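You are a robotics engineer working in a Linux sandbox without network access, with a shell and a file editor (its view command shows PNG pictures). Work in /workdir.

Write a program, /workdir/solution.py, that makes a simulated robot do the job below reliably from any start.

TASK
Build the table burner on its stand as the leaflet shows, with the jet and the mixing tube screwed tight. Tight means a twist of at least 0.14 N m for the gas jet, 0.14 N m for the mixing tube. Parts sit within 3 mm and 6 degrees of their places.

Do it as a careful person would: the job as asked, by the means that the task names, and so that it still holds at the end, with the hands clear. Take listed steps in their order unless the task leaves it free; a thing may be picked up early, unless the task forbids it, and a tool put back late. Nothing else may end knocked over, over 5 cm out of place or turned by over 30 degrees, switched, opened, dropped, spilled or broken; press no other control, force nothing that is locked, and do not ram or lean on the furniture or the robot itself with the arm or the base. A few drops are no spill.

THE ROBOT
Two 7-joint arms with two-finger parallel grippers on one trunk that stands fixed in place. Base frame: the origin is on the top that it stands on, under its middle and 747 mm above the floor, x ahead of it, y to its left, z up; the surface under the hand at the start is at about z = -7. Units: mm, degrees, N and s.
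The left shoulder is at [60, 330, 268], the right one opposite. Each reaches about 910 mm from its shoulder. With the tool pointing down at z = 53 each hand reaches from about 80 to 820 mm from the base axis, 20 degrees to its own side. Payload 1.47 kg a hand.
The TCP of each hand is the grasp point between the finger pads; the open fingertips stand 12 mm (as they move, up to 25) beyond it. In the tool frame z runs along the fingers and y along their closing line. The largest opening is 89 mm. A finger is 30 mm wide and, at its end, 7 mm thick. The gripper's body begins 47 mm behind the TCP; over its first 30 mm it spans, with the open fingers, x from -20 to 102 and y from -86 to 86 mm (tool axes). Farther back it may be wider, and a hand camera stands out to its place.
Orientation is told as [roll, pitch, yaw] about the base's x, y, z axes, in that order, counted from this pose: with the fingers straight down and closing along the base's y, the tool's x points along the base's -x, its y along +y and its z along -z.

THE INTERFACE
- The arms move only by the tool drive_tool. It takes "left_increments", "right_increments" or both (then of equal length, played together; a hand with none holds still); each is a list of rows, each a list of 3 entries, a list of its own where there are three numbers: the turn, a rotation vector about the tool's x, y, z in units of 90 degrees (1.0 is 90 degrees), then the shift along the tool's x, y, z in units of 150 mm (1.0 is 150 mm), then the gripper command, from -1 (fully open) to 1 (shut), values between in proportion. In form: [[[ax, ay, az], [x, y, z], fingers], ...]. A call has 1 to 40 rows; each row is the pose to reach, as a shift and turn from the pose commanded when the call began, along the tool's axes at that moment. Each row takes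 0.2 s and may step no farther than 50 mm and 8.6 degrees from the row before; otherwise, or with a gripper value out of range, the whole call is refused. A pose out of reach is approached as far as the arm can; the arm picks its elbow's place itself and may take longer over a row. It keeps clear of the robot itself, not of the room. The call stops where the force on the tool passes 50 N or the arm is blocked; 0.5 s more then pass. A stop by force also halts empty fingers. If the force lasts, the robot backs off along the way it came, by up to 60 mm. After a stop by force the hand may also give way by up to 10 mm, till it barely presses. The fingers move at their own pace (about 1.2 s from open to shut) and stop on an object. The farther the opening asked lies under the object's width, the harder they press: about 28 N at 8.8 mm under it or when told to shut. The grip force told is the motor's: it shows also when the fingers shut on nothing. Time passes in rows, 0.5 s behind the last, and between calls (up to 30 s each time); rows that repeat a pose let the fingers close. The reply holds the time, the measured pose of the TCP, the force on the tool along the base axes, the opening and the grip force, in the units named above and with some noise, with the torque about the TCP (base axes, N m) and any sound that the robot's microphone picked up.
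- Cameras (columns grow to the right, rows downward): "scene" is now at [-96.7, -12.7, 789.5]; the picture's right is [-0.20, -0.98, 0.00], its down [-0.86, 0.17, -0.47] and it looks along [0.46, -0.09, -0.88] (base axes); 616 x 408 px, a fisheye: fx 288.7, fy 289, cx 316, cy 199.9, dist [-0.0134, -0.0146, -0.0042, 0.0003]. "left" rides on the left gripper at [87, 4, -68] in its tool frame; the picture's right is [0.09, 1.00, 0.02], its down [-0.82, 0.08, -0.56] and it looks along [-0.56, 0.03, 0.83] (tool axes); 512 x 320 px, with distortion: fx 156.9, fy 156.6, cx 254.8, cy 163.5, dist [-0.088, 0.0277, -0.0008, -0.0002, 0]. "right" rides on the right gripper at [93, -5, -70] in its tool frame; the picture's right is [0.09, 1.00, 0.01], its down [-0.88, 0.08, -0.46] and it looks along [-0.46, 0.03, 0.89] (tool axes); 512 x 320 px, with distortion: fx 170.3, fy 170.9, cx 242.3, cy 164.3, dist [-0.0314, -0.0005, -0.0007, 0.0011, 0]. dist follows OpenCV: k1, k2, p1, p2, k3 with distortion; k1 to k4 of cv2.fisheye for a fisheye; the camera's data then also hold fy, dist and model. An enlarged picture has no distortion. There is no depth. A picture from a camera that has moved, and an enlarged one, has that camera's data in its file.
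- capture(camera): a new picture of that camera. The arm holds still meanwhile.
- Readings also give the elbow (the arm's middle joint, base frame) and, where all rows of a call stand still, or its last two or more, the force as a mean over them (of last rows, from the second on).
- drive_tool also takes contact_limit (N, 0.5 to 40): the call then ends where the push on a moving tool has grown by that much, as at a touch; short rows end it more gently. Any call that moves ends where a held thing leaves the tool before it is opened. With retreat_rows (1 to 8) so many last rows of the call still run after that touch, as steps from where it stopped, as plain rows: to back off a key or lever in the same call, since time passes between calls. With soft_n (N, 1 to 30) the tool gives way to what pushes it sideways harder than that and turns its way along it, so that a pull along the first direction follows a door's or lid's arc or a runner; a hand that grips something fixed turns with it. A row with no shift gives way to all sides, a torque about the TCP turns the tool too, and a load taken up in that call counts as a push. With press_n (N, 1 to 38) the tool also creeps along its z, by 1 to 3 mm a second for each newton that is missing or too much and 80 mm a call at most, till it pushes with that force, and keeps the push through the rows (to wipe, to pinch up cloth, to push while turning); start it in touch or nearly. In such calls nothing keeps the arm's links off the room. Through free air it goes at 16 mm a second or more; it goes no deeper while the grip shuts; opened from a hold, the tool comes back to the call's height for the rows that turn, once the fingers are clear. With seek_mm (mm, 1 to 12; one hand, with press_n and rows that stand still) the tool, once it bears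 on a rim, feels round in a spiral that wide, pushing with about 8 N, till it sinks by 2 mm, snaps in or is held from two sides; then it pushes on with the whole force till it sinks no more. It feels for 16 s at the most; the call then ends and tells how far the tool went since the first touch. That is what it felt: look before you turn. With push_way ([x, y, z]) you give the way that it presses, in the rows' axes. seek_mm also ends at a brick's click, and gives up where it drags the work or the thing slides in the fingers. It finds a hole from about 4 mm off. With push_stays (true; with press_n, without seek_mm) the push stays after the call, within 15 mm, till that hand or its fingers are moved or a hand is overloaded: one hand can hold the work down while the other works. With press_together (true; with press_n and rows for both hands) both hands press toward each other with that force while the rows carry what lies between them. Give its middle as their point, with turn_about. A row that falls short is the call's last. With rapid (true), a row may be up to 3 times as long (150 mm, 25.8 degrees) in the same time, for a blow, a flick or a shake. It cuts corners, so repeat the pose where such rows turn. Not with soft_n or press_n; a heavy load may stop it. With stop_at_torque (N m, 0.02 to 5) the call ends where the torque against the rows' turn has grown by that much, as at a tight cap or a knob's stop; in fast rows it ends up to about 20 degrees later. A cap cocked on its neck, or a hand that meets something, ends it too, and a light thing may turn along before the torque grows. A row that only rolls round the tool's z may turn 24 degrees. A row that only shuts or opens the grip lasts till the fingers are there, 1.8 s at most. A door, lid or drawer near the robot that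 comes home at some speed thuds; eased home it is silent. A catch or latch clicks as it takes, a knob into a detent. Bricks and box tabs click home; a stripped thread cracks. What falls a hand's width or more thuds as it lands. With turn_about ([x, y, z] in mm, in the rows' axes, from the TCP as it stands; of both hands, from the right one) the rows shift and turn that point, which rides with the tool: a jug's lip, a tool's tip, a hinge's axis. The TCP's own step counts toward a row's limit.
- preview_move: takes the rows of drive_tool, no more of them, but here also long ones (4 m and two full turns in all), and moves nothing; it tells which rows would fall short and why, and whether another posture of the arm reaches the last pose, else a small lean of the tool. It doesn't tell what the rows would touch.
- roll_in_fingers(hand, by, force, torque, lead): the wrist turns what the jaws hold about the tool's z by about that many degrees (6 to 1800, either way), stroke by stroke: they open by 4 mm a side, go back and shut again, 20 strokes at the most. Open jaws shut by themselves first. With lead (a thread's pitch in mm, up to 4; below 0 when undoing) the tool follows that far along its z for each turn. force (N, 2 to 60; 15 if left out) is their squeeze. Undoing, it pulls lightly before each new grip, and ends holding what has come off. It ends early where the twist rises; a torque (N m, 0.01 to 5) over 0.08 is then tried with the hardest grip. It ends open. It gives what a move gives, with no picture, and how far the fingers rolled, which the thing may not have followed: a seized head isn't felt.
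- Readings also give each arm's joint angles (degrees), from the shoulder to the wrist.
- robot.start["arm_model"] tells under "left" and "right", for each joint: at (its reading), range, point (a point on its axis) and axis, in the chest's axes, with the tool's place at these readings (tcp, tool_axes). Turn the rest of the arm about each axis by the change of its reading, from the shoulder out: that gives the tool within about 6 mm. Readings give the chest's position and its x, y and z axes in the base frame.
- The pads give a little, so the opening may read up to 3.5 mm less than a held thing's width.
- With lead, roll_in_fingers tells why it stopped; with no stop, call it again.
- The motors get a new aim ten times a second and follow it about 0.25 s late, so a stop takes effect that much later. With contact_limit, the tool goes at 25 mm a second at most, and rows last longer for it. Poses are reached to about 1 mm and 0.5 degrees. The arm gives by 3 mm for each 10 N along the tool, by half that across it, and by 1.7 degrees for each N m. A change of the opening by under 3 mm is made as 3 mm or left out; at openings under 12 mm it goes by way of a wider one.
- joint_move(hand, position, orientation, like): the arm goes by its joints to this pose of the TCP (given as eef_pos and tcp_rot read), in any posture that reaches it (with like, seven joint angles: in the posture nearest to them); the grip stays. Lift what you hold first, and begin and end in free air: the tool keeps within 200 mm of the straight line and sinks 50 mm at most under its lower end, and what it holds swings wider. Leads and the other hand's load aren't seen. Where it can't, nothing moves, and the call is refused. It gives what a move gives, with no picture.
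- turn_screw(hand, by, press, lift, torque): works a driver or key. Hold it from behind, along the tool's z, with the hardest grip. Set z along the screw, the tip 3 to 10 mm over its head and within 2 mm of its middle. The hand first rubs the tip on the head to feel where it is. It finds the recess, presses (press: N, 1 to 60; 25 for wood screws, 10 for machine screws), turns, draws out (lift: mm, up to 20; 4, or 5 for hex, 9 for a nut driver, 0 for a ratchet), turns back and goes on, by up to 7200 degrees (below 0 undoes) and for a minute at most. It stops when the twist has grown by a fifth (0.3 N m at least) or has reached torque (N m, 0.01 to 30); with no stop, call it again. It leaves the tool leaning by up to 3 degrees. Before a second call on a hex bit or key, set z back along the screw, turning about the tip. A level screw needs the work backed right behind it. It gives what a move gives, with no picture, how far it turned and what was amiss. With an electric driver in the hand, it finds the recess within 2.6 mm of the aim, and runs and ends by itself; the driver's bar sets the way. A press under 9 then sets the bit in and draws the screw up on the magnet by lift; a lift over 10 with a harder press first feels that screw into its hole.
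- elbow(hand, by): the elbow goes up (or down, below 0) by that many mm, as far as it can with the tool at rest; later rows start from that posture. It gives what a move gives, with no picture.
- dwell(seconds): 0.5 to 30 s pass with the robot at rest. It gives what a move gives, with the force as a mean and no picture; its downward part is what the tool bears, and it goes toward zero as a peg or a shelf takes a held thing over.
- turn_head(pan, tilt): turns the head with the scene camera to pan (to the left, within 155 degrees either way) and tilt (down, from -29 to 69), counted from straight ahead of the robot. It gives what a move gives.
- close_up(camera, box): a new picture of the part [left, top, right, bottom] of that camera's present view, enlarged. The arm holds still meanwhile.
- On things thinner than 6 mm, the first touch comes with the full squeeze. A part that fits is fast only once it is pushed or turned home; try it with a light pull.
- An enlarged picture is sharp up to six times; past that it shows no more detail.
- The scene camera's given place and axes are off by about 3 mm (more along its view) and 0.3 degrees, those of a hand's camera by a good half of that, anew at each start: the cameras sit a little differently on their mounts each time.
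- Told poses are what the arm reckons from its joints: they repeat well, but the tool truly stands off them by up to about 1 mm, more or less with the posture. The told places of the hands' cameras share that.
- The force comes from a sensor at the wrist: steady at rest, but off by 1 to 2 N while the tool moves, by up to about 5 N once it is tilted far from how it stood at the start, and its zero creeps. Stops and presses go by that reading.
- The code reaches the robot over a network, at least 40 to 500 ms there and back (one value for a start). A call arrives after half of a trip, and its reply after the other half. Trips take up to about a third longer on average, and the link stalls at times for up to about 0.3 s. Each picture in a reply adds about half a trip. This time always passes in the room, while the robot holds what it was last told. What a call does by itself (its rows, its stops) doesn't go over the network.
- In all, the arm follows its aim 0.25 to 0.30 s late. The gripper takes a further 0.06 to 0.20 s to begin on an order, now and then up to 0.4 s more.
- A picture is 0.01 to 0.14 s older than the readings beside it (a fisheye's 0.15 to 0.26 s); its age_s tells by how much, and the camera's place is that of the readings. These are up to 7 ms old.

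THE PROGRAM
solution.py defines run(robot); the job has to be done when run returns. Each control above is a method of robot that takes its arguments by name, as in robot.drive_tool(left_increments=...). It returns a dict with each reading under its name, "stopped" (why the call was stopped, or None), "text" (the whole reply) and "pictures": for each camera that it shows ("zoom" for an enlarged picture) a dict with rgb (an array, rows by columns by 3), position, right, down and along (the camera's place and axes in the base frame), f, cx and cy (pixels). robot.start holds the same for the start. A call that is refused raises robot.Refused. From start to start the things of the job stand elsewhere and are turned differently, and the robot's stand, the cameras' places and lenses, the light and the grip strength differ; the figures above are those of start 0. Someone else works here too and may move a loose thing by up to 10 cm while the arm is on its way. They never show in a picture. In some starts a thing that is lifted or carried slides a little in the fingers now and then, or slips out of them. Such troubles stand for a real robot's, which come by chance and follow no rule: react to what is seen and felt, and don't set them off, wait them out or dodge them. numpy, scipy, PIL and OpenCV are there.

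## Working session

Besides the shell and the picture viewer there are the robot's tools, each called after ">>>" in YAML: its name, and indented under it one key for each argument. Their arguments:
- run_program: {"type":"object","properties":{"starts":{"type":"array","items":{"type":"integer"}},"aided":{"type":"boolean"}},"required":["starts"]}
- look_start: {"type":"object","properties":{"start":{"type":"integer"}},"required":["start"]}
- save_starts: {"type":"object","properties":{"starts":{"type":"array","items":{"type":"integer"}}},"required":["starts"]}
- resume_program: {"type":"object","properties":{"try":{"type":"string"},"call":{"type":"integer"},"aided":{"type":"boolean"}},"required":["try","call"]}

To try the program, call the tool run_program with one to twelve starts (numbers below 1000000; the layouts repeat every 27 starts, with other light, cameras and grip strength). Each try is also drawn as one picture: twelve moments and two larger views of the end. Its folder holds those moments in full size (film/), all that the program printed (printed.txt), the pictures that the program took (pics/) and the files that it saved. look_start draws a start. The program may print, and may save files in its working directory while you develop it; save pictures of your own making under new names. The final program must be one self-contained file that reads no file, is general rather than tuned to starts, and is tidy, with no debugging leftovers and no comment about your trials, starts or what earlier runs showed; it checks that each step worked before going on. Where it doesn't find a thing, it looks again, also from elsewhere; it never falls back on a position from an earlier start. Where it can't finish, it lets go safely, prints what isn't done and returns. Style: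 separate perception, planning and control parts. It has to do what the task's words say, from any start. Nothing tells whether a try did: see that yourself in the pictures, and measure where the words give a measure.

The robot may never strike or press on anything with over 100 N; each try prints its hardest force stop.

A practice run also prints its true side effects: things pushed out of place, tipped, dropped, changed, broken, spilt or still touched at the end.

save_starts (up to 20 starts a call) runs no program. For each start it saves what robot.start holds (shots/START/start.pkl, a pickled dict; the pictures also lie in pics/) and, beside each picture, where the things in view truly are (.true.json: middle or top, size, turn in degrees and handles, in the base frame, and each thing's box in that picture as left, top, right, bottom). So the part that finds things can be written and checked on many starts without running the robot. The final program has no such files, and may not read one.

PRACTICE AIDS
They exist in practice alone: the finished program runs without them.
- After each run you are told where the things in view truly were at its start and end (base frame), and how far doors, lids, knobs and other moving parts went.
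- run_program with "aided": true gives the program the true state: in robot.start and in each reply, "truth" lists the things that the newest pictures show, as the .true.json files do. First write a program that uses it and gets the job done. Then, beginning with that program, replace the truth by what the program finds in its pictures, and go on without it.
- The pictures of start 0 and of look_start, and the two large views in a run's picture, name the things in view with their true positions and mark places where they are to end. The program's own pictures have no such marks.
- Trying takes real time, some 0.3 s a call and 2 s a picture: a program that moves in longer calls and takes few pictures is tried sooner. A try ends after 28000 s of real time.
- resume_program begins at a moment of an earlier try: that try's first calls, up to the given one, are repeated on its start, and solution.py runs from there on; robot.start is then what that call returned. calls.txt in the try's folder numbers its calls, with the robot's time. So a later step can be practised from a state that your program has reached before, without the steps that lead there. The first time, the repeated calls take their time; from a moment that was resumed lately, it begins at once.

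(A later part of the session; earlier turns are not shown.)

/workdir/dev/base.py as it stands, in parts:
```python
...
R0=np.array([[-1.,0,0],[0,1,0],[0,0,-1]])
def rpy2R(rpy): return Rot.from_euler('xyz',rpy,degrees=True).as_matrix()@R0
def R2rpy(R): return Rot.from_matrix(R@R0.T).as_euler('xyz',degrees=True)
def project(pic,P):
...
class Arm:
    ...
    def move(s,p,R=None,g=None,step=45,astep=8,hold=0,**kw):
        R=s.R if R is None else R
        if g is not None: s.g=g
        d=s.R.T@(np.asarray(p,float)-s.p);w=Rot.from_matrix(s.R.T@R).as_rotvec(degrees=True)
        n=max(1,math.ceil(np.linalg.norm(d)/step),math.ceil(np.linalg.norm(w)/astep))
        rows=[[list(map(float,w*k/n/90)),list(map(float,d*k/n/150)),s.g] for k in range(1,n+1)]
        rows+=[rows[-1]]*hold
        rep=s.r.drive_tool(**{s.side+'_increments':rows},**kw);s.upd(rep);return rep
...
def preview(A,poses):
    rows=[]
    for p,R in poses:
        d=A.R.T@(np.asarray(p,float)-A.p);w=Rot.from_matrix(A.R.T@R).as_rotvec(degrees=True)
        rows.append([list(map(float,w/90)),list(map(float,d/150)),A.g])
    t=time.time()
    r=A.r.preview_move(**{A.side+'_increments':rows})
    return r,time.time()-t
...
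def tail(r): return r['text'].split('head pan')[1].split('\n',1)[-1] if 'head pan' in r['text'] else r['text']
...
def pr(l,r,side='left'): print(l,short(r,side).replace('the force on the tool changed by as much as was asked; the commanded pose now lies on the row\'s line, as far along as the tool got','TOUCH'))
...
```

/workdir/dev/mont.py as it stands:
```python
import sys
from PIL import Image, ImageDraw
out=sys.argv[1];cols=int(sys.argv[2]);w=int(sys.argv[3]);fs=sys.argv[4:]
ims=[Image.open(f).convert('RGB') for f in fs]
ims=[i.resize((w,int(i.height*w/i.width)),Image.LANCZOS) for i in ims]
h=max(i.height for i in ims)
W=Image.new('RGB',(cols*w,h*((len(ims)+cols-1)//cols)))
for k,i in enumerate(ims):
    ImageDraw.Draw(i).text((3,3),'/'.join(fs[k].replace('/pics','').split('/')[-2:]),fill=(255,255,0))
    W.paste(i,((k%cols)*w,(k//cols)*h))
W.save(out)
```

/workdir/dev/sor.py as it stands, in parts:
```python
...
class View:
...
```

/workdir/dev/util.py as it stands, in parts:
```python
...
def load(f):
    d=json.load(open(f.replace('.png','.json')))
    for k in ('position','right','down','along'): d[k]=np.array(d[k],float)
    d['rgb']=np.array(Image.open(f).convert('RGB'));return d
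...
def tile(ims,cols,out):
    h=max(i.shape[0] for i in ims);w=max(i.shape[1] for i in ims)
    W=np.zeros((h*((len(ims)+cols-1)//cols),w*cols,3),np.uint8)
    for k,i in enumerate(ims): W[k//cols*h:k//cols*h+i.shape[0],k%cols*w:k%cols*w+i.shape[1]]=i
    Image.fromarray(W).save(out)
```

>>> run_program:
  starts: [0]
  aided: true

```text
start 0: the program ran to its end; ended at 152 s after 23 calls; force stops 0; side effects: none; picture: runs/007_start0/film.png
truly, at the start (base frame, mm): burner stand middle [297.0, 18.0, 21.0], turned 103.0 degrees; air shutter middle [322.0, 223.0, 14.0], turned -93.0 degrees; pierced gallery middle [430.0, 190.0, 12.0], turned -142.0 degrees; clay burner head middle [285.0, -149.0, 18.0], turned -117.0 degrees; tall mantle middle [212.0, -274.0, 31.0], turned -31.0 degrees; glass chimney middle [344.0, -182.0, 62.0], turned -96.0 degrees; gas jet middle [324.0, 278.0, 15.0], turned 174.0 degrees; mixing tube middle [168.0, 278.0, 6.0], turned 32.0 degrees; table burner parts board middle [360.0, 313.0, 5.0], turned -120.0 degrees; table burner leaflet middle [577.0, -22.0, 136.0], turned -95.0 degrees; table burner parts board middle [263.0, -242.0, 3.0], turned -91.0 degrees
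truly, at the end (base frame, mm): burner stand middle [297.0, 18.0, 21.0], turned 103.0 degrees; air shutter middle [322.0, 223.0, 14.0], turned -93.0 degrees; pierced gallery middle [430.0, 190.0, 12.0], turned -142.0 degrees; clay burner head middle [285.0, -149.0, 18.0], turned -117.0 degrees; tall mantle middle [212.0, -274.0, 31.0], turned -31.0 degrees; glass chimney middle [344.0, -182.0, 62.0], turned -96.0 degrees; gas jet middle [297.0, 18.0, 51.0], turned -129.0 degrees; mixing tube middle [168.0, 278.0, 6.0], turned 32.0 degrees; table burner parts board middle [263.0, -242.0, 3.0], turned -91.0 degrees; table burner leaflet middle [577.0, -22.0, 136.0], turned -95.0 degrees; table burner parts board middle [360.0, 313.0, 5.0], turned -120.0 degrees
 stopped in row 13 (left hand): the force on the tool changed by as much as was asked; the commanded pose now lies on the row's line, as far along as the tool got [('burner stand', [297.0, 18.0, 21.0], 103.0, 0, [-7.0, 49.0]), ('gas jet', [297.0, 18.0, 55.0], 173.0, 0, [44.0, 66.0])]
roll t=64.5 p=[298.0, 18.4, 71.2] rot=[-0.1, -0.3, 0.3] F=[0.3, 0.3, 0.2] T=[-0.05, 0.04, 0.0] w=41.4 gf=0.0 stop=None
49.727744249483386 [52.4, 1.6, 0.3, 144.7, -0.3, 33.5, -126.8] fingers rolled: 540.0
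strokes: 4 [('burner stand', [297.0, 18.0, 21.0], 103.0, 0, [-7.0, 49.0]), ('gas jet', [297.0, 18.0, 53.0], -7.0, 0, [42.0, 64.0])] 41.00129818916321
roll t=112.5 p=[297.7, 18.4, 68.7] rot=[-0.5, 0.2, 123.5] F=[0.3, -0.2, 0.0] T=[0.02, 0.05, -0.01] w=41.4 gf=0.0 stop=the twist at the wrist rose to the torque asked for
47.227744249483386 [38.5, 2.0, 14.2, 144.8, -1.8, 33.0, -2.2] fingers rolled: 471.0
strokes: 5
stopped: the twist at the wrist rose to the torque asked for [('burner stand', [297.0, 18.0, 21.0], 103.0, 0, [-7.0, 49.0]), ('gas jet', [297.0, 18.0, 51.0], -129.0, 0, [40.0, 62.0])] 50.87643265724182
roll t=125.6 p=[297.8, 18.4, 68.6] rot=[-0.4, 0.3, 123.7] F=[0.4, 0.5, -0.2] T=[-0.08, 0.07, -0.01] w=41.4 gf=0.0 stop=the twist at the wrist rose to the torque asked for
47.12774424948338 [38.2, 2.0, 14.5, 144.9, -1.6, 32.9, -2.3] fingers rolled: 0.0
strokes: 2
stopped: the twist at the wrist rose to the torque asked for [('burner stand', [297.0, 18.0, 21.0], 103.0, 0, [-7.0, 49.0]), ('gas jet', [297.0, 18.0, 51.0], -129.0, 0, [40.0, 62.0])] 16.098538875579834
roll t=138.7 p=[297.8, 18.4, 68.3] rot=[-0.3, 0.3, 123.6] F=[0.4, 0.4, 0.3] T=[-0.07, 0.07, 0.0] w=41.4 gf=0.1 stop=the twist at the wrist rose to the torque asked for
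46.82774424948338 [37.9, 2.0, 14.8, 144.9, -1.4, 32.8, -2.6] fingers rolled: 1.0
strokes: 2
stopped: the twist at the wrist rose to the torque asked for [('burner stand', [297.0, 18.0, 21.0], 103.0, 0, [-7.0, 49.0]), ('gas jet', [297.0, 18.0, 51.0], -129.0, 0, [40.0, 62.0])] 14.32829213142395
roll t=151.8 p=[297.6, 18.5, 68.0] rot=[-0.2, 0.4, 123.5] F=[0.3, 0.2, -0.3] T=[-0.04, 0.04, -0.01] w=41.4 gf=0.1 stop=the twist at the wrist rose to the torque asked for
46.52774424948338 [37.7, 2.0, 14.9, 145.0, -1.2, 32.7, -2.9] fingers rolled: 1.0
strokes: 2
stopped: the twist at the wrist rose to the torque asked for [('burner stand', [297.0, 18.0, 21.0], 103.0, 0, [-7.0, 49.0]), ('gas jet', [297.0, 18.0, 51.0], -129.0, 0, [40.0, 62.0])] 15.143418788909912
```

```bash
cd /workdir && D=$(ls -d runs/* | tail -1); head -12 $D/printed.txt; python3 dev/mont.py pics/a.png 3 512 $D/pics/*zoom.png
```

```text
over t=7.9 p=[324.9, 278.4, 31.6] rot=[0.0, -0.2, 0.2] F=[0.1, 0.1, 0.0] T=[-0.02, 0.03, 0.0] w=45.2 gf=0.1 stop=None
grip t=10.2 p=[325.0, 278.4, 31.6] rot=[-0.1, -0.2, 0.2] F=[0.0, 0.3, 0.2] T=[-0.05, 0.0, 0.0] w=27.7 gf=16.0 stop=None
above t=17.3 p=[298.1, 18.7, 78.9] rot=[0.4, 0.0, 0.0] F=[-0.1, -0.2, -0.8] T=[0.03, 0.0, 0.0] w=27.7 gf=16.4 stop=None
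dwell t=18.7 p=[298.2, 18.6, 78.9] rot=[0.4, 0.0, 0.1] F=[0.0, -0.3, -0.7] T=[0.04, -0.01, 0.0] w=27.7 gf=16.5 stop=None
dwell t=20.0 p=[298.2, 18.6, 79.0] rot=[0.4, 0.0, 0.1] F=[0.1, -0.1, -0.9] T=[0.01, 0.02, 0.01] w=27.7 gf=16.3 stop=None
dwell t=21.3 p=[298.2, 18.6, 78.9] rot=[0.4, 0.0, 0.0] F=[0.1, 0.0, -0.7] T=[0.0, 0.02, 0.0] w=27.7 gf=15.6 stop=None
touch t=24.9 p=[298.0, 18.2, 72.3] rot=[0.4, 0.0, 0.0] F=[0.8, -0.3, -0.4] T=[-0.03, 0.01, -0.01] w=27.7 gf=16.4 stop=stopped in row 13 (left hand): TOUCH
50.82774424948338 stopped in row 13 (left hand): the force on the tool changed by as much as was asked; the commanded pose now lies on the row's line, as far along as the tool got [('burner stand', [297.0, 18.0, 21.0], 103.0, 0, [-7.0, 49.0]), ('gas jet', [297.0, 18.0, 55.0], 173.0, 0, [44.0, 66.0])]
roll t=64.5 p=[298.0, 18.4, 71.2] rot=[-0.1, -0.3, 0.3] F=[0.3, 0.3, 0.2] T=[-0.05, 0.04, 0.0] w=41.4 gf=0.0 stop=None
49.727744249483386 [52.4, 1.6, 0.3, 144.7, -0.3, 33.5, -126.8] fingers rolled: 540.0
strokes: 4 [('burner stand', [297.0, 18.0, 21.0], 103.0, 0, [-7.0, 49.0]), ('gas jet', [297.0, 18.0, 53.0], -7.0, 0, [42.0, 64.0])] 41.00129818916321
roll t=112.5 p=[297.7, 18.4, 68.7] rot=[-0.5, 0.2, 123.5] F=[0.3, -0.2, 0.0] T=[0.02, 0.05, -0.01] w=41.4 gf=0.0 stop=the twist at the wrist rose to the torque asked for
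```

View /workdir/pics/a.png

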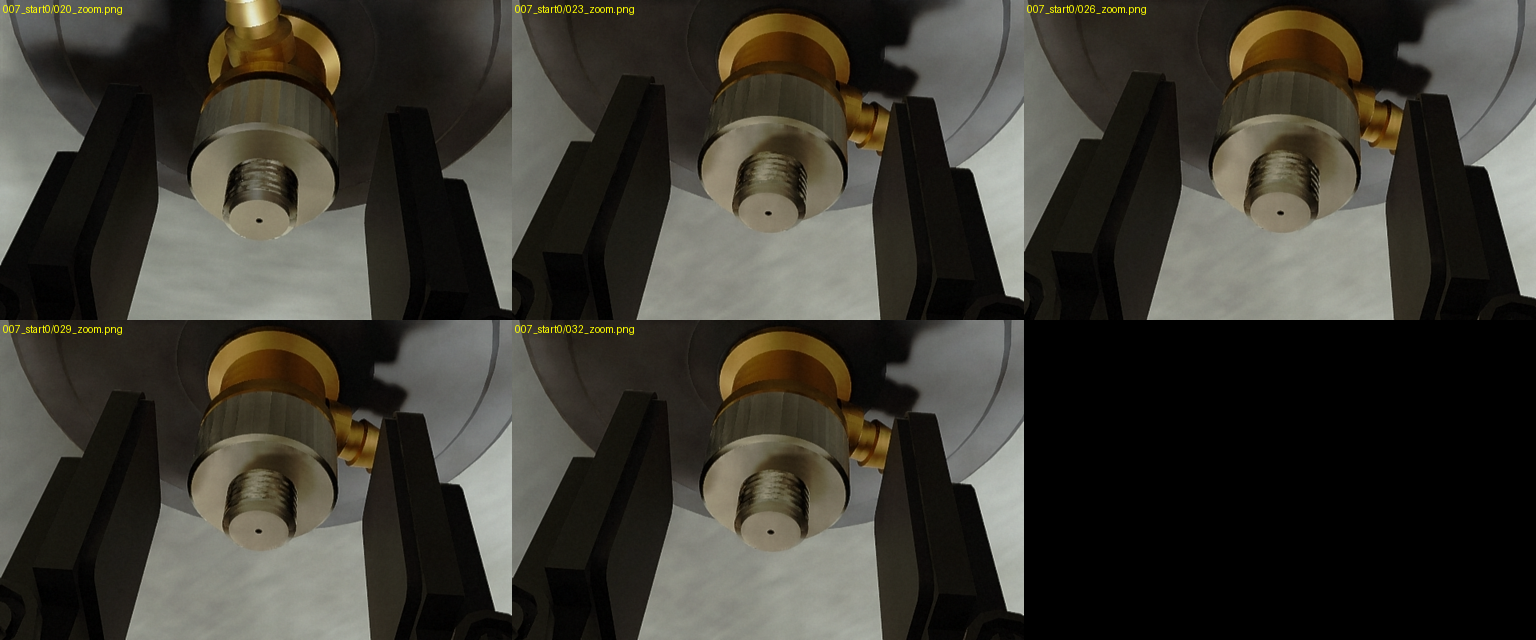

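```bash
cd /workdir; cat dev/base.py > solution.py; cat >> solution.py <<'E'
def run(robot):
    L=Arm(robot,'left');R=Arm(robot,'right')
    r=R.move([330,-330,300],rpy2R([0,0,90]));pr('a',r,'right');print(r['right_joint angles'],tail(r))
    r=L.move([330,60,260],rpy2R([0,0,-90]));pr('a',r);print(r['left_joint angles'],tail(r))
    print(preview(R,[([330,-60,260],rpy2R([0,-45,90]))])[0]['text'])
    print(preview(R,[([330,-120,260],rpy2R([0,-45,90]))])[0]['text'])
    r=R.move([330,-120,260],rpy2R([0,-45,90]),hold=2);pr('b',r,'right');print(r['right_joint angles'],tail(r))
    r=R.move([330,-120,260],rpy2R([0,-45,90]),hold=2);pr('b',r,'right');print(r['right_joint angles'],tail(r))
    R.move([330,-330,300],rpy2R([0,0,90]))
    r=robot.joint_move(hand='left',position=[300,20,150],orientation=[0,0,0]);pr('jm',r)
    pr('dw',robot.dwell(seconds=0.5))
    c=np.array([300,20,150.])
    for d in [(0,0,-20),(0,0,-20),(0,0,20),(0,0,-5)]+[(0.2,0,0)]*5+[(-0.2,0,0)]*5+[(0,0.3,0)]*4+[(30,0,0),(-30,0,0),(0,30,0),(0,-30,0)]:
        c+=d;row=[[0,0,0],list(R0.T@np.array(d)/150),-1]
        r=robot.drive_tool(left_increments=[row]);r2=robot.dwell(seconds=0.5)
        print(d,np.round(r['left_eef_pos']-c,1),r['left_tcp_rot'],np.round(r2['left_eef_pos']-c,1),r2['left_tcp_rot'])
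E
```

```text
(no output)
```

>>> run_program:
  starts: [0]
  aided: true

```text
start 0: the program ran to its end; ended at 70 s after 53 calls; force stops 0; side effects: none; picture: runs/008_start0/film.png
truly, at the start (base frame, mm): burner stand middle [297.0, 18.0, 21.0], turned 103.0 degrees; air shutter middle [322.0, 223.0, 14.0], turned -93.0 degrees; pierced gallery middle [430.0, 190.0, 12.0], turned -142.0 degrees; clay burner head middle [285.0, -149.0, 18.0], turned -117.0 degrees; tall mantle middle [212.0, -274.0, 31.0], turned -31.0 degrees; glass chimney middle [344.0, -182.0, 62.0], turned -96.0 degrees; gas jet middle [324.0, 278.0, 15.0], turned 174.0 degrees; mixing tube middle [168.0, 278.0, 6.0], turned 32.0 degrees; table burner parts board middle [360.0, 313.0, 5.0], turned -120.0 degrees; table burner leaflet middle [577.0, -22.0, 136.0], turned -95.0 degrees; table burner parts board middle [263.0, -242.0, 3.0], turned -91.0 degrees
truly, at the end (base frame, mm): burner stand middle [297.0, 18.0, 21.0], turned 103.0 degrees; air shutter middle [322.0, 223.0, 14.0], turned -93.0 degrees; pierced gallery middle [430.0, 190.0, 12.0], turned -142.0 degrees; clay burner head middle [285.0, -149.0, 18.0], turned -117.0 degrees; tall mantle middle [212.0, -274.0, 31.0], turned -31.0 degrees; glass chimney middle [344.0, -182.0, 62.0], turned -96.0 degrees; gas jet middle [324.0, 278.0, 15.0], turned 174.0 degrees; mixing tube middle [168.0, 278.0, 6.0], turned 32.0 degrees; table burner leaflet middle [577.0, -22.0, 136.0], turned -95.0 degrees; table burner parts board middle [263.0, -242.0, 3.0], turned -91.0 degrees; table burner parts board middle [360.0, 313.0, 5.0], turned -120.0 degrees
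 (row 1: joint 2, 7 at its end (1 is at the shoulder); short by 155.0 mm and 33.0 degrees; another posture of the arm reaches the last pose)
b t=10.1 p=[329.2, -271.0, 290.1] rot=[-0.1, -12.2, 89.8] F=[0.0, 0.0, 0.0] T=[0.01, 0.0, 0.0] w=88.9 gf=0.2 stop=None
[138.2, -115.6, -21.9, 132.6, -56.3, 143.1, -175.0] , tilt: [-11.4, 61.8]
b t=11.2 p=[329.0, -267.9, 290.4] rot=[0.3, -12.8, 89.7] F=[-0.1, 0.2, -0.2] T=[-0.01, -0.01, 0.01] w=88.9 gf=0.0 stop=None
[138.3, -115.9, -22.1, 132.6, -56.3, 142.6, -174.8] , tilt: [-11.4, 61.8]
jm t=15.1 p=[300.7, 20.1, 149.8] rot=[0.0, -0.1, -0.1] F=[0.0, 0.3, 0.4] T=[-0.05, -0.01, 0.0] w=88.9 gf=0.1 stop=None
dw t=16.5 p=[300.5, 20.0, 149.5] rot=[0.0, 0.0, -0.1] F=[0.0, 0.5, 0.3] T=[-0.08, 0.0, 0.0] w=88.9 gf=0.2 stop=None
(0, 0, -20) [0.3 0.5 0.2] [0.1, 0.0, -0.1] [0.2 0.6 0.4] [0.0, 0.0, -0.1]
(0, 0, -20) [0.3 0.2 0.1] [0.1, 0.0, 0.0] [0.2 0.2 0.1] [0.0, 0.0, -0.1]
(0, 0, 20) [-0.6 -0.2  0. ] [0.0, -0.1, -0.1] [-0.6 -0.2 -0.3] [0.0, 0.0, -0.1]
(0, 0, -5) [-0.4  0.  -0.1] [0.1, 0.0, -0.1] [ 0.1 -0.1  0.1] [0.0, 0.0, -0.1]
(0.2, 0, 0) [-0.1 -0.1  0.1] [0.0, 0.0, -0.1] [-0.1 -0.1  0.1] [0.0, 0.0, -0.1]
(0.2, 0, 0) [-0.3 -0.1  0.1] [0.0, 0.0, -0.1] [-0.3 -0.1  0.1] [0.0, 0.0, -0.1]
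(0.2, 0, 0) [-0.5 -0.1  0.1] [0.0, 0.0, -0.1] [-0.5 -0.1  0.1] [0.0, 0.0, -0.1]
(0.2, 0, 0) [-0.7 -0.1  0.1] [0.0, 0.0, -0.1] [-0.7 -0.1  0.1] [0.0, 0.0, -0.1]
(0.2, 0, 0) [ 0.2 -0.1  0. ] [0.1, 0.0, 0.0] [ 0.1 -0.1  0. ] [0.0, 0.0, -0.1]
(-0.2, 0, 0) [ 0.3 -0.1  0. ] [0.0, 0.0, -0.1] [ 0.3 -0.1  0. ] [0.0, 0.0, -0.1]
(-0.2, 0, 0) [ 0.5 -0.1  0. ] [0.0, 0.0, -0.1] [ 0.5 -0.1  0. ] [0.0, 0.0, -0.1]
(-0.2, 0, 0) [-0.4  0.1  0. ] [0.0, 0.0, -0.1] [-0.3  0.1  0. ] [0.0, 0.0, -0.1]
(-0.2, 0, 0) [-0.1  0.1  0. ] [0.0, 0.0, -0.1] [-0.1  0.1  0. ] [0.0, 0.0, -0.1]
(-0.2, 0, 0) [0.1 0.1 0. ] [0.0, 0.0, -0.1] [0.1 0.1 0. ] [0.0, 0.0, -0.1]
(0, 0.3, 0) [ 0.1 -0.2  0. ] [0.0, 0.0, -0.1] [ 0.1 -0.2  0. ] [0.0, 0.0, -0.1]
(0, 0.3, 0) [ 0.1 -0.5  0. ] [0.0, 0.0, -0.1] [ 0.1 -0.5  0. ] [0.0, 0.0, -0.1]
(0, 0.3, 0) [0.5 0.2 0.2] [0.0, 0.0, -0.1] [0.4 0.1 0.1] [0.0, 0.0, -0.1]
(0, 0.3, 0) [ 0.4 -0.2  0.1] [0.0, 0.0, -0.1] [ 0.4 -0.2  0.1] [0.0, 0.0, -0.1]
(30, 0, 0) [-0.3 -0.1 -0.3] [0.1, 0.1, 0.0] [-0.2 -0.2 -0.3] [0.0, 0.0, -0.1]
(-30, 0, 0) [ 0.  -0.  -0.2] [0.0, -0.1, -0.1] [ 0.  -0.  -0.4] [0.0, 0.0, -0.1]
(0, 30, 0) [-0.3  0.1 -0.3] [0.0, 0.0, 0.0] [-0.3  0.  -0.2] [0.0, 0.0, 0.0]
(0, -30, 0) [-0.1 -0.  -0.3] [0.2, 0.0, 0.0] [-0.2  0.2 -0.2] [0.0, 0.0, -0.1]
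```

```bash
cd /workdir && D=$(ls -d runs/* | tail -1); head -10 $D/printed.txt
```

```text
a t=4.0 p=[329.4, -330.8, 300.4] rot=[0.0, 0.1, 89.9] F=[0.2, 0.1, -0.2] T=[-0.02, 0.04, 0.0] w=88.9 gf=0.1 stop=None
[136.0, -108.9, -21.7, 127.3, -51.6, 153.7, -175.2] , tilt: [-11.4, 61.8]
a t=7.3 p=[330.2, 60.2, 259.5] rot=[-0.2, -0.1, -89.9] F=[0.4, 0.0, 0.2] T=[0.0, 0.06, 0.0] w=88.9 gf=0.1 stop=None
[141.2, -71.9, -58.8, 124.2, -56.5, 103.3, -175.3] , tilt: [-11.4, 61.8]
right hand would fall short: row 1 (row 1: joint 2, 7 at its end (1 is at the shoulder); short by 179.0 mm and 30.0 degrees; another posture of the arm reaches the last pose)
right hand would fall short: row 1 (row 1: joint 2, 7 at its end (1 is at the shoulder); short by 155.0 mm and 33.0 degrees; another posture of the arm reaches the last pose)
b t=10.1 p=[329.2, -271.0, 290.1] rot=[-0.1, -12.2, 89.8] F=[0.0, 0.0, 0.0] T=[0.01, 0.0, 0.0] w=88.9 gf=0.2 stop=None
[138.2, -115.6, -21.9, 132.6, -56.3, 143.1, -175.0] , tilt: [-11.4, 61.8]
b t=11.2 p=[329.0, -267.9, 290.4] rot=[0.3, -12.8, 89.7] F=[-0.1, 0.2, -0.2] T=[-0.01, -0.01, 0.01] w=88.9 gf=0.0 stop=None
[138.3, -115.9, -22.1, 132.6, -56.3, 142.6, -174.8] , tilt: [-11.4, 61.8]
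```

```bash
cd /workdir/dev; cat > t1.py <<'E'
from util import *
from base import project
import pickle
ims=[]
for s in range(27):
    d=pickle.load(open(f'../shots/{s}/start.pkl','rb'));pic=d['pictures']['scene']
    print(s,d['head pan, tilt'],pic['position'],d['left_eef_pos'],d['right_eef_pos'],d['left_tcp_rot'],d['left_grip_width'],pic['f'],d['pictures']['left']['f'],d['pictures']['right']['f'],d['pictures']['left']['model'],pic['model']) if s%3==0 else 0
    x=np.arange(1000,-300,-6.);y=np.arange(1100,-1100,-6.)
    P=np.stack(np.broadcast_arrays(x[:,None],y[None],-5.),-1)
    uv=project(pic,P.reshape(-1,3)).reshape(len(x),len(y),2).astype(np.float32)
    im=cv2.remap(pic['rgb'],uv[...,0],uv[...,1],cv2.INTER_LINEAR)
    for a in (-700,700): im[:,int((1100-a)/6)]=(0,255,0)
    im[int(300/6)]=(0,255,0)
    ims.append(im)
tile(ims,5,'../pics/a.png')
from base import rpy2R
for side in ('left','right'):
    A=[]
    for s in range(40):
        d=pickle.load(open(f'../shots/{s}/start.pkl','rb'));pic=d['pictures'][side];R=rpy2R(d[side+'_tcp_rot'])
        A.append(np.r_[R.T@(pic['position']-d[side+'_eef_pos']),R.T@pic['along'],pic['f'],pic['cx'],pic['cy'],d[side+'_eef_pos'],pic['rgb'].shape[:2]])
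    np.set_printoptions(precision=2,suppress=True,linewidth=200);print(np.min(A,0));print(np.max(A,0))
E
python3 t1.py
```

```text
0 [-11.4, 61.8] [-96.7 -12.7 789.5] [437.6, 236.8, 301.2] [375.4, -110.6, 326.2] [0.0, 0.0, 0.1] 88.9 288.7 156.9 170.3 radial fisheye
3 [-13.7, 58.7] [-93.8 -16.  793.1] [456.2, 77.0, 261.3] [406.7, -221.5, 282.4] [0.0, 0.0, -0.1] 88.8 283.2 175.0 135.2 radial fisheye
6 [8.8, 54.4] [-88.1  11.1 798.4] [364.6, 141.7, 321.5] [374.2, -115.1, 321.7] [0.2, 0.1, 0.1] 88.8 285.2 158.1 154.4 radial fisheye
9 [-11.1, 67.0] [-102.9  -11.2  783.9] [370.0, 127.8, 300.5] [424.0, -185.9, 281.3] [0.0, 0.0, 0.0] 88.7 299.4 255.8 149.4 radial fisheye
12 [3.1, 68.8] [-104.2    2.9  782.2] [468.6, 256.8, 253.7] [476.3, -116.1, 240.8] [-0.1, -0.1, 0.0] 88.8 293.1 217.1 151.8 radial fisheye
15 [-9.1, 68.8] [-104.8   -8.8  782.2] [412.5, 208.9, 282.8] [431.7, -167.7, 240.9] [0.0, 0.0, 0.0] 88.8 300.7 151.6 168.2 radial fisheye
18 [35.9, 68.8] [-114.7   32.8  782.2] [423.2, 460.7, 345.8] [386.6, 63.3, 317.3] [0.1, 0.0, -0.3] 88.9 310.2 152.1 136.4 radial fisheye
21 [-5.0, 65.7] [-100.3   -5.2  785.3] [339.8, 194.7, 343.0] [445.2, -127.0, 247.5] [0.1, 0.0, 0.0] 88.8 304.5 158.6 168.3 radial fisheye
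24 [-13.9, 68.8] [-105.7  -13.4  782.2] [409.0, 216.5, 273.0] [443.9, -130.1, 275.1] [0.0, 0.0, 0.0] 88.8 306.3 164.5 180.3 radial fisheye
[ 83.2   -6.44 -69.4   -0.59  -0.06   0.81 129.6  240.6  150.4  283.7   48.4  240.7  320.   512.  ]
[ 93.71   3.89 -62.9   -0.44   0.06   0.9  255.8  271.4  169.6  501.6  662.4  352.4  320.   512.  ]
[  83.6    -5.14  -71.6    -0.59   -0.07    0.81  127.7   240.6   151.5   351.4  -262.    240.8   320.    512.  ]
[ 94.31   6.66 -65.    -0.44   0.07   0.9  182.1  267.9  169.6  507.3   63.3  341.1  320.   512.  ]
```

View /workdir/pics/a.png

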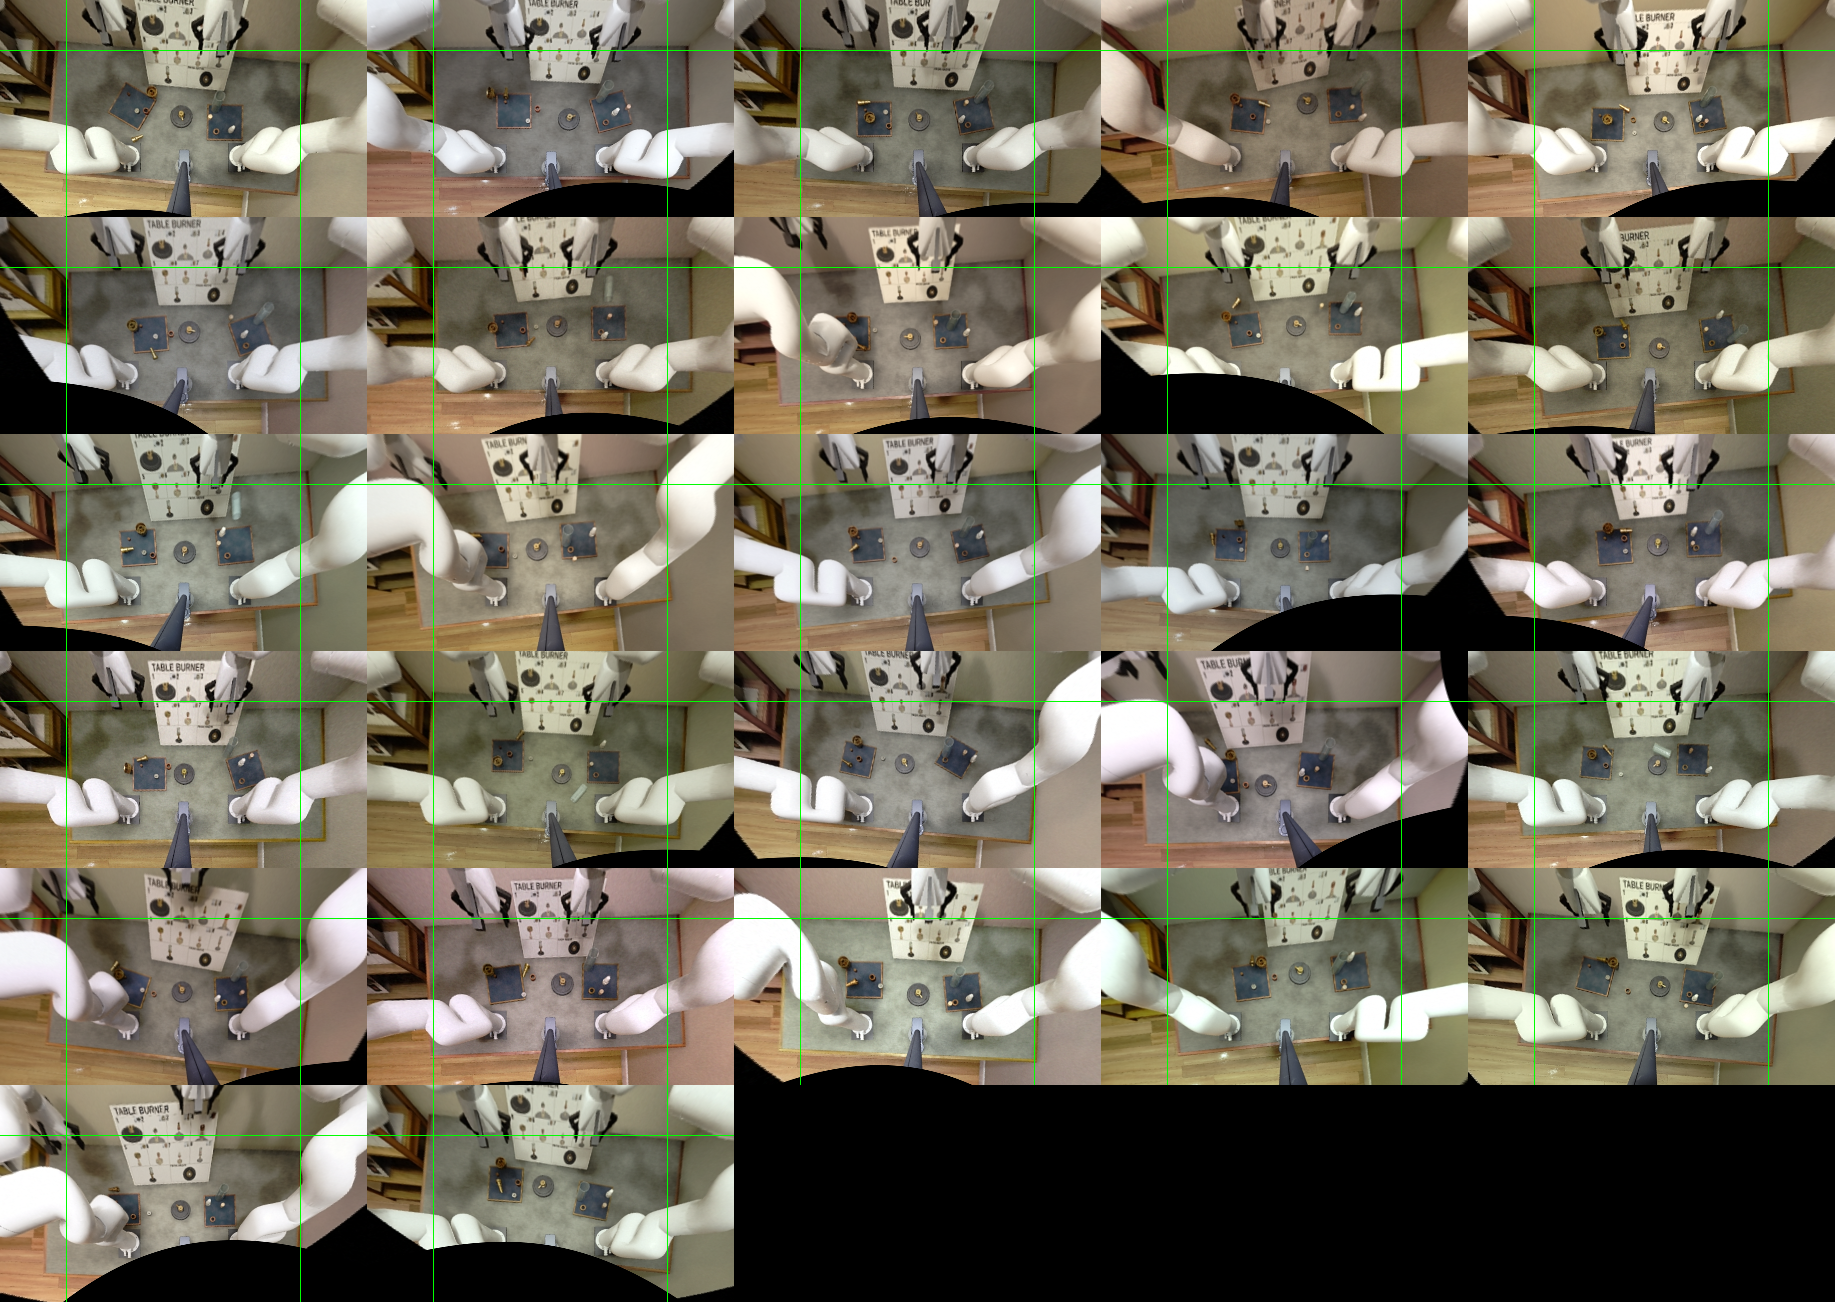

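```bash
cd /workdir; cat > dev/kin.py <<'E'
class Chain:
    """Kinematics of one arm in the base frame; all methods work on batches of postures (degrees)."""

    def __init__(self, start, side):
        model = start["arm_model"][side]
        chest = np.array(start["chest position"])
        self.zero = np.array(model["at"])
        self.low, self.high = np.array(model["range"]).T
        self.points = np.array(model["point"] + [model["tcp"]]) + chest
        self.axes = np.array(model["axis"]);self.axes/=np.linalg.norm(self.axes,axis=1)[:,None]
        self.tool = Rot.from_matrix(np.array(model["tool_axes"]).T).as_matrix()
        self.shoulder = self.points[0]

    def forward(self, postures):
        angles = np.radians(np.atleast_2d(postures) - self.zero)
        turn = np.tile(np.eye(3), (len(angles), 1, 1))
        points, axes = [np.tile(self.shoulder, (len(angles), 1))], []
        for k, axis in enumerate(self.axes):
            axes.append(turn @ axis)
            cross = np.cross(np.eye(3), axis)
            angle = angles[:, k, None, None]
            turn = turn @ (np.eye(3) + np.sin(angle) * cross + (1 - np.cos(angle)) * (cross @ cross))
            points.append(points[-1] + turn @ (self.points[k + 1] - self.points[k]))
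        return np.stack(points, 1), np.stack(axes, 1), turn @ self.tool
E
cat dev/base.py dev/kin.py > solution.py; cat >> solution.py <<'E'
def run(robot):
    out={'start':robot.start,'truth':list(robot.start['truth'])}
    for side in ('left','right'):
        ch=Chain(robot.start,side);q=[-62,-45,0,130,0,95,0];P,A,R=ch.forward(q)
        r=robot.joint_move(hand=side,position=P[0,-1].tolist(),orientation=R2rpy(R[0]).tolist(),like=q)
        out[side]=r
    robot.turn_head(pan=0,tilt=62)
    r=robot.capture(camera='scene');pic=r['pictures']['scene'];out['full']=pic;out['truth']+=r['truth']
    out['z4']=[];out['z6']=[]
    c=project(pic,[340,0,0])[0]
    for dx in (-110,0,110): out['z4'].append(robot.close_up(camera='scene',box=[int(c[0]+dx-80),int(c[1]-80),int(c[0]+dx+80),int(c[1]+80)])['pictures']['zoom'])
    for dy in (-44,44):
      for dx in (-135,-45,45,135): out['z6'].append(robot.close_up(camera='scene',box=[int(c[0]+dx-51),int(c[1]+dy-51),int(c[0]+dx+51),int(c[1]+dy+51)])['pictures']['zoom'])
    pickle.dump(out,open('survey.pkl','wb'))
E
```

```text
(no output)
```

>>> run_program:
  starts: [25]
  aided: true

```text
start 25: the program ran to its end; ended at 10 s after 15 calls; force stops 0; side effects: none; picture: runs/009_start25/film.png
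truly, at the start (base frame, mm): burner stand middle [251.0, 21.0, 20.0], turned -40.0 degrees; air shutter middle [207.0, 296.0, 15.0], turned 146.0 degrees; pierced gallery middle [238.0, 385.0, 22.0], turned 30.0 degrees; clay burner head middle [273.0, -222.0, 17.0], turned 29.0 degrees; tall mantle middle [288.0, -141.0, 30.0], turned 42.0 degrees; glass chimney middle [324.0, -205.0, 57.0], turned -88.0 degrees; gas jet middle [232.0, 208.0, 6.0], turned 34.0 degrees; mixing tube middle [374.0, 418.0, 7.0], turned 4.0 degrees; table burner leaflet middle [512.0, 80.0, 135.0], turned -87.0 degrees; table burner parts board middle [257.0, 357.0, 6.0], turned -88.0 degrees; table burner parts board middle [248.0, -212.0, 4.0], turned -88.0 degrees
truly, at the end (base frame, mm): burner stand middle [251.0, 21.0, 20.0], turned -40.0 degrees; air shutter middle [207.0, 296.0, 15.0], turned 146.0 degrees; pierced gallery middle [238.0, 385.0, 22.0], turned 30.0 degrees; clay burner head middle [273.0, -222.0, 17.0], turned 29.0 degrees; tall mantle middle [288.0, -141.0, 30.0], turned 42.0 degrees; glass chimney middle [324.0, -205.0, 57.0], turned -88.0 degrees; gas jet middle [232.0, 208.0, 6.0], turned 34.0 degrees; mixing tube middle [374.0, 418.0, 7.0], turned 4.0 degrees; table burner parts board middle [257.0, 357.0, 6.0], turned -88.0 degrees
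```

```bash
cd /workdir/dev; cat > t1.py <<'E'
from util import *
from sor import *
import pickle,glob
d=pickle.load(open(sorted(glob.glob('../runs/*/survey.pkl'))[-1],'rb'))
for s in ('left','right'): print(d[s][s+'_eef_pos'],d[s][s+'_tcp_rot'],d[s][s+'_joint angles'],d['start'][s+'_joint angles'])
def ortho(pics,res=0.7):
    x=np.arange(680,60,-res);y=np.arange(620,-620,-res)
    P=np.stack(np.broadcast_arrays(x[:,None],y[None],10.),-1)
    acc=0;ws=1e-9
    for p in pics:
        v=View(p);uv=v.project(P).astype(np.float32)
        w=np.clip(np.minimum(np.minimum(uv[...,0],v.w-1-uv[...,0]),np.minimum(uv[...,1],v.h-1-uv[...,1])),0,None)[...,None]
        acc=acc+w*cv2.remap(v.rgb,uv[...,0],uv[...,1],cv2.INTER_LINEAR);ws=ws+w
    return (acc/ws).astype(np.uint8)
tile([ortho(d['z4']),ortho(d['z6'])],1,'../pics/a.png')
E
python3 t1.py
```

```text
[172.5, 541.9, 372.2] [-0.1, 0.2, -117.9] [-60.6, -45.3, -0.8, 130.2, -0.6, 94.9, 0.9] [-53.1, -17.2, 27.9, 128.6, 8.7, 67.0, 150.5]
[172.4, -542.4, 372.8] [-0.2, 0.3, 118.0] [-60.6, -45.3, -0.9, 130.2, -0.5, 94.8, 0.7] [10.2, 12.4, 26.6, 89.4, -5.6, 79.5, -142.7]
```

View /workdir/pics/a.png

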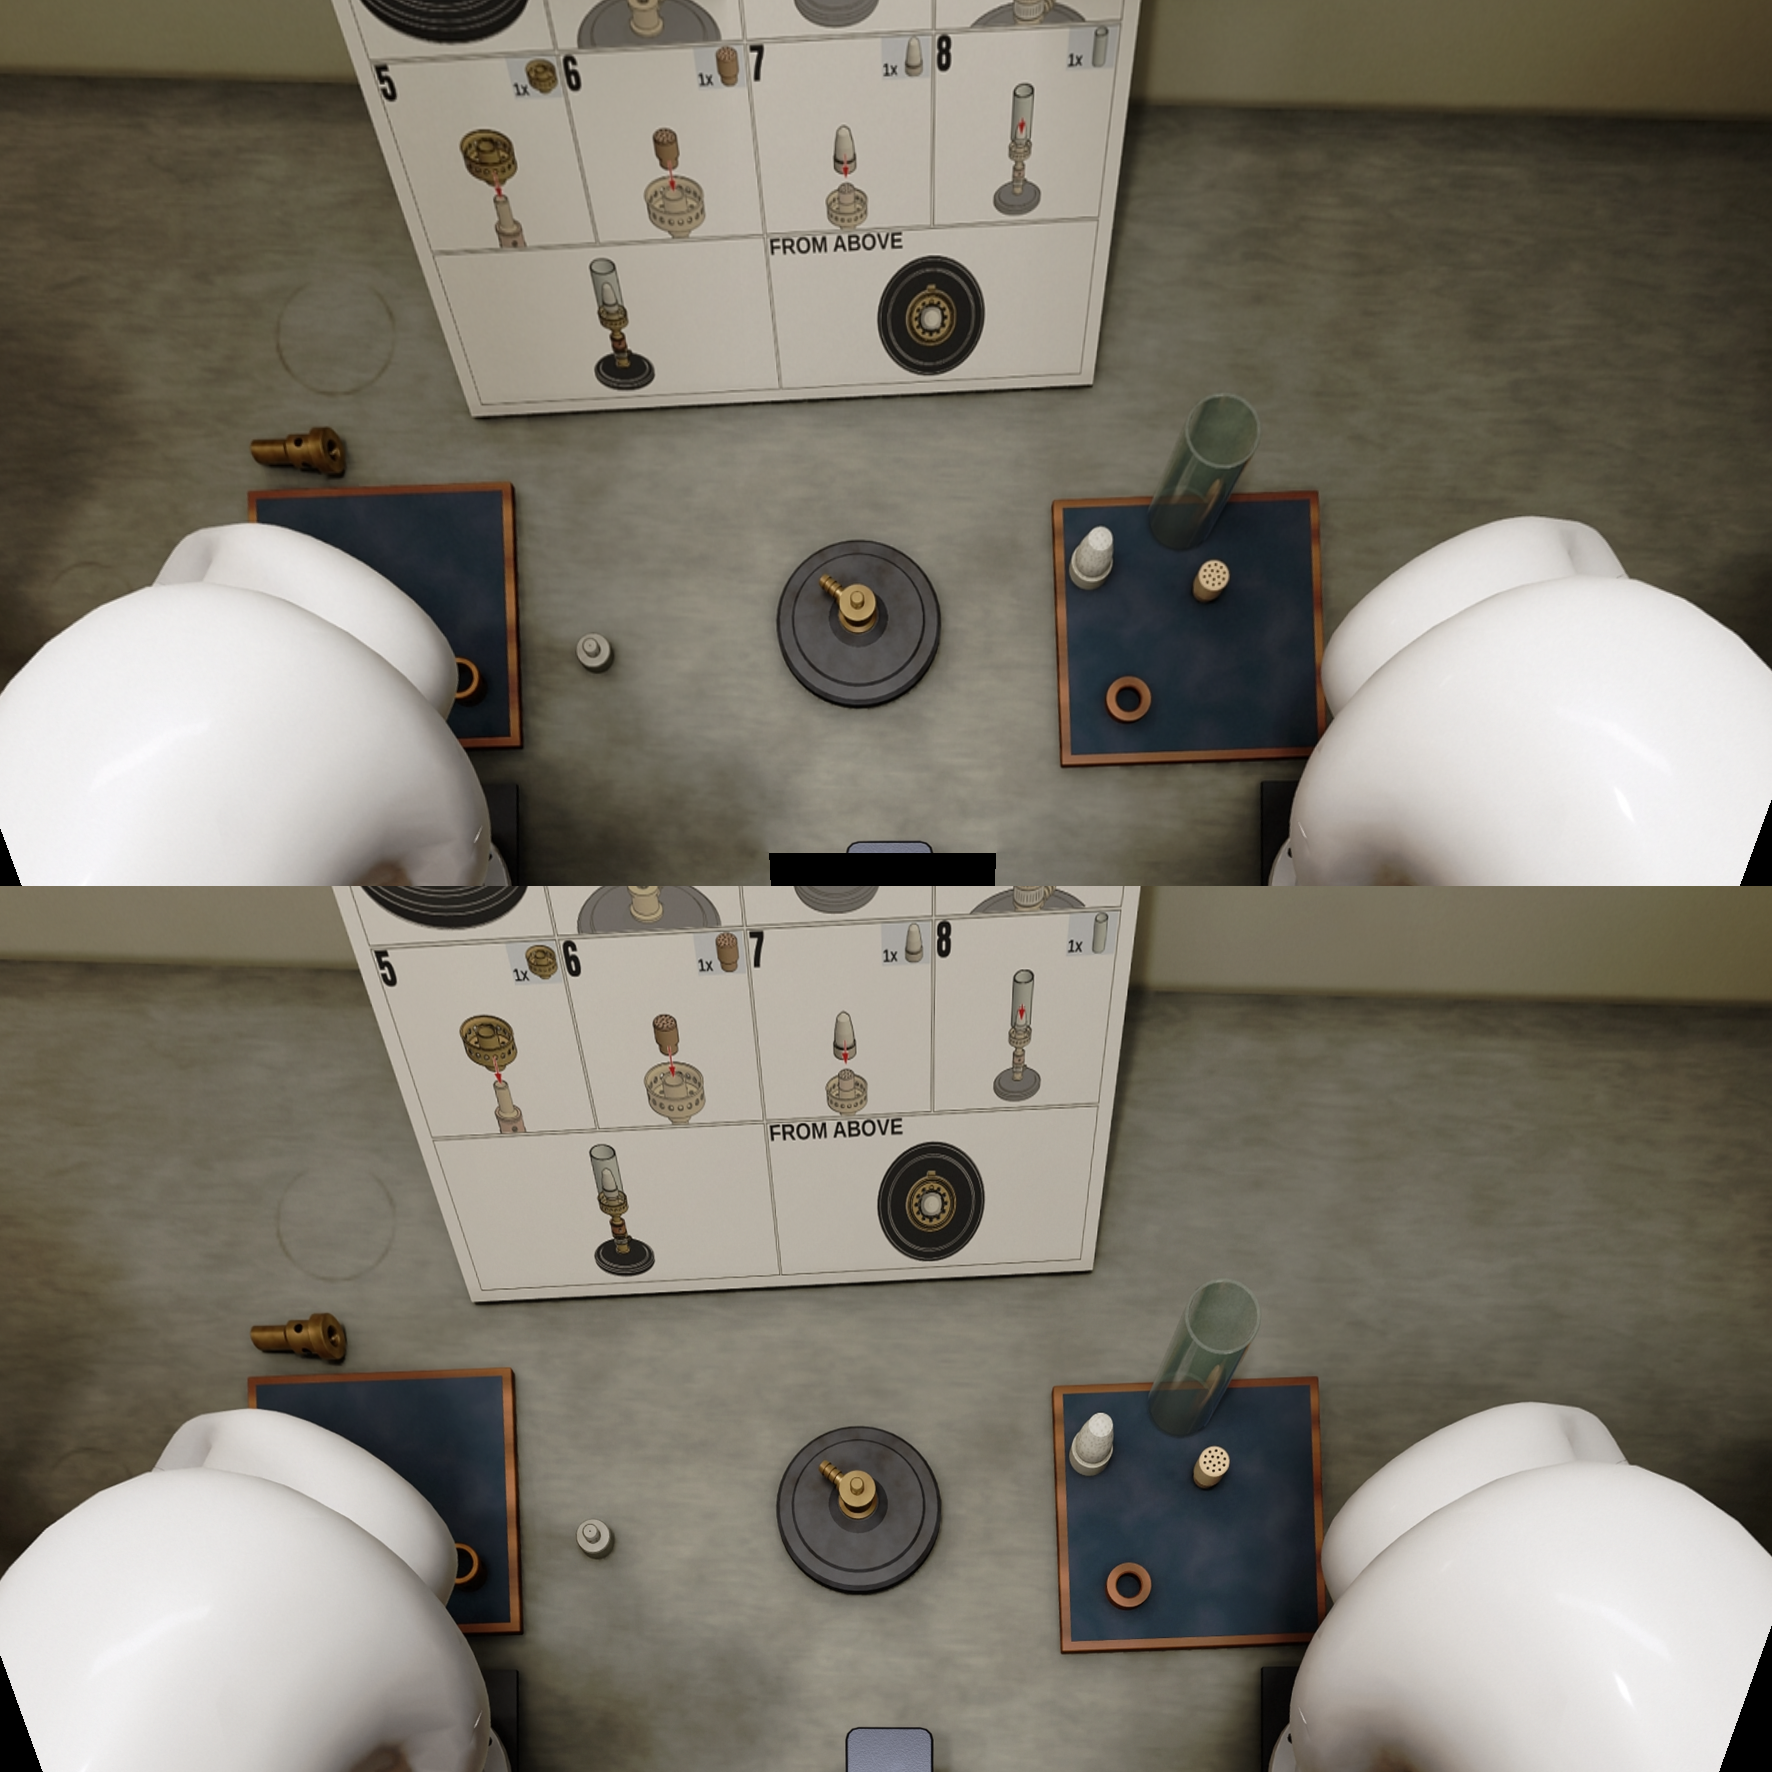

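```bash
cd /workdir; cat dev/base.py dev/kin.py > solution.py; cat >> solution.py <<'E'
def run(robot):
    robot.turn_head(pan=0,tilt=62)
    for q in ([-25,-8,0,100,0,88,0],[-35,-20,0,105,0,95,0],[0,-10,-30,105,-5,84,0],[25,-25,-55,115,-20,80,0],[60,-30,-80,115,-30,73,0],[10,-40,-40,130,-25,83,0]):
      for side in ('left','right'):
        ch=Chain(robot.start,side);P,A,R=ch.forward(q)
        r=robot.joint_move(hand=side,position=P[0,-1].tolist(),orientation=R2rpy(R[0]).tolist(),like=q)
      print(r['left_eef_pos'],r['left_tcp_rot'],r['left_joint angles'],r['left_elbow'])
      r=robot.capture(camera='scene')
E
```

```text
(no output)
```

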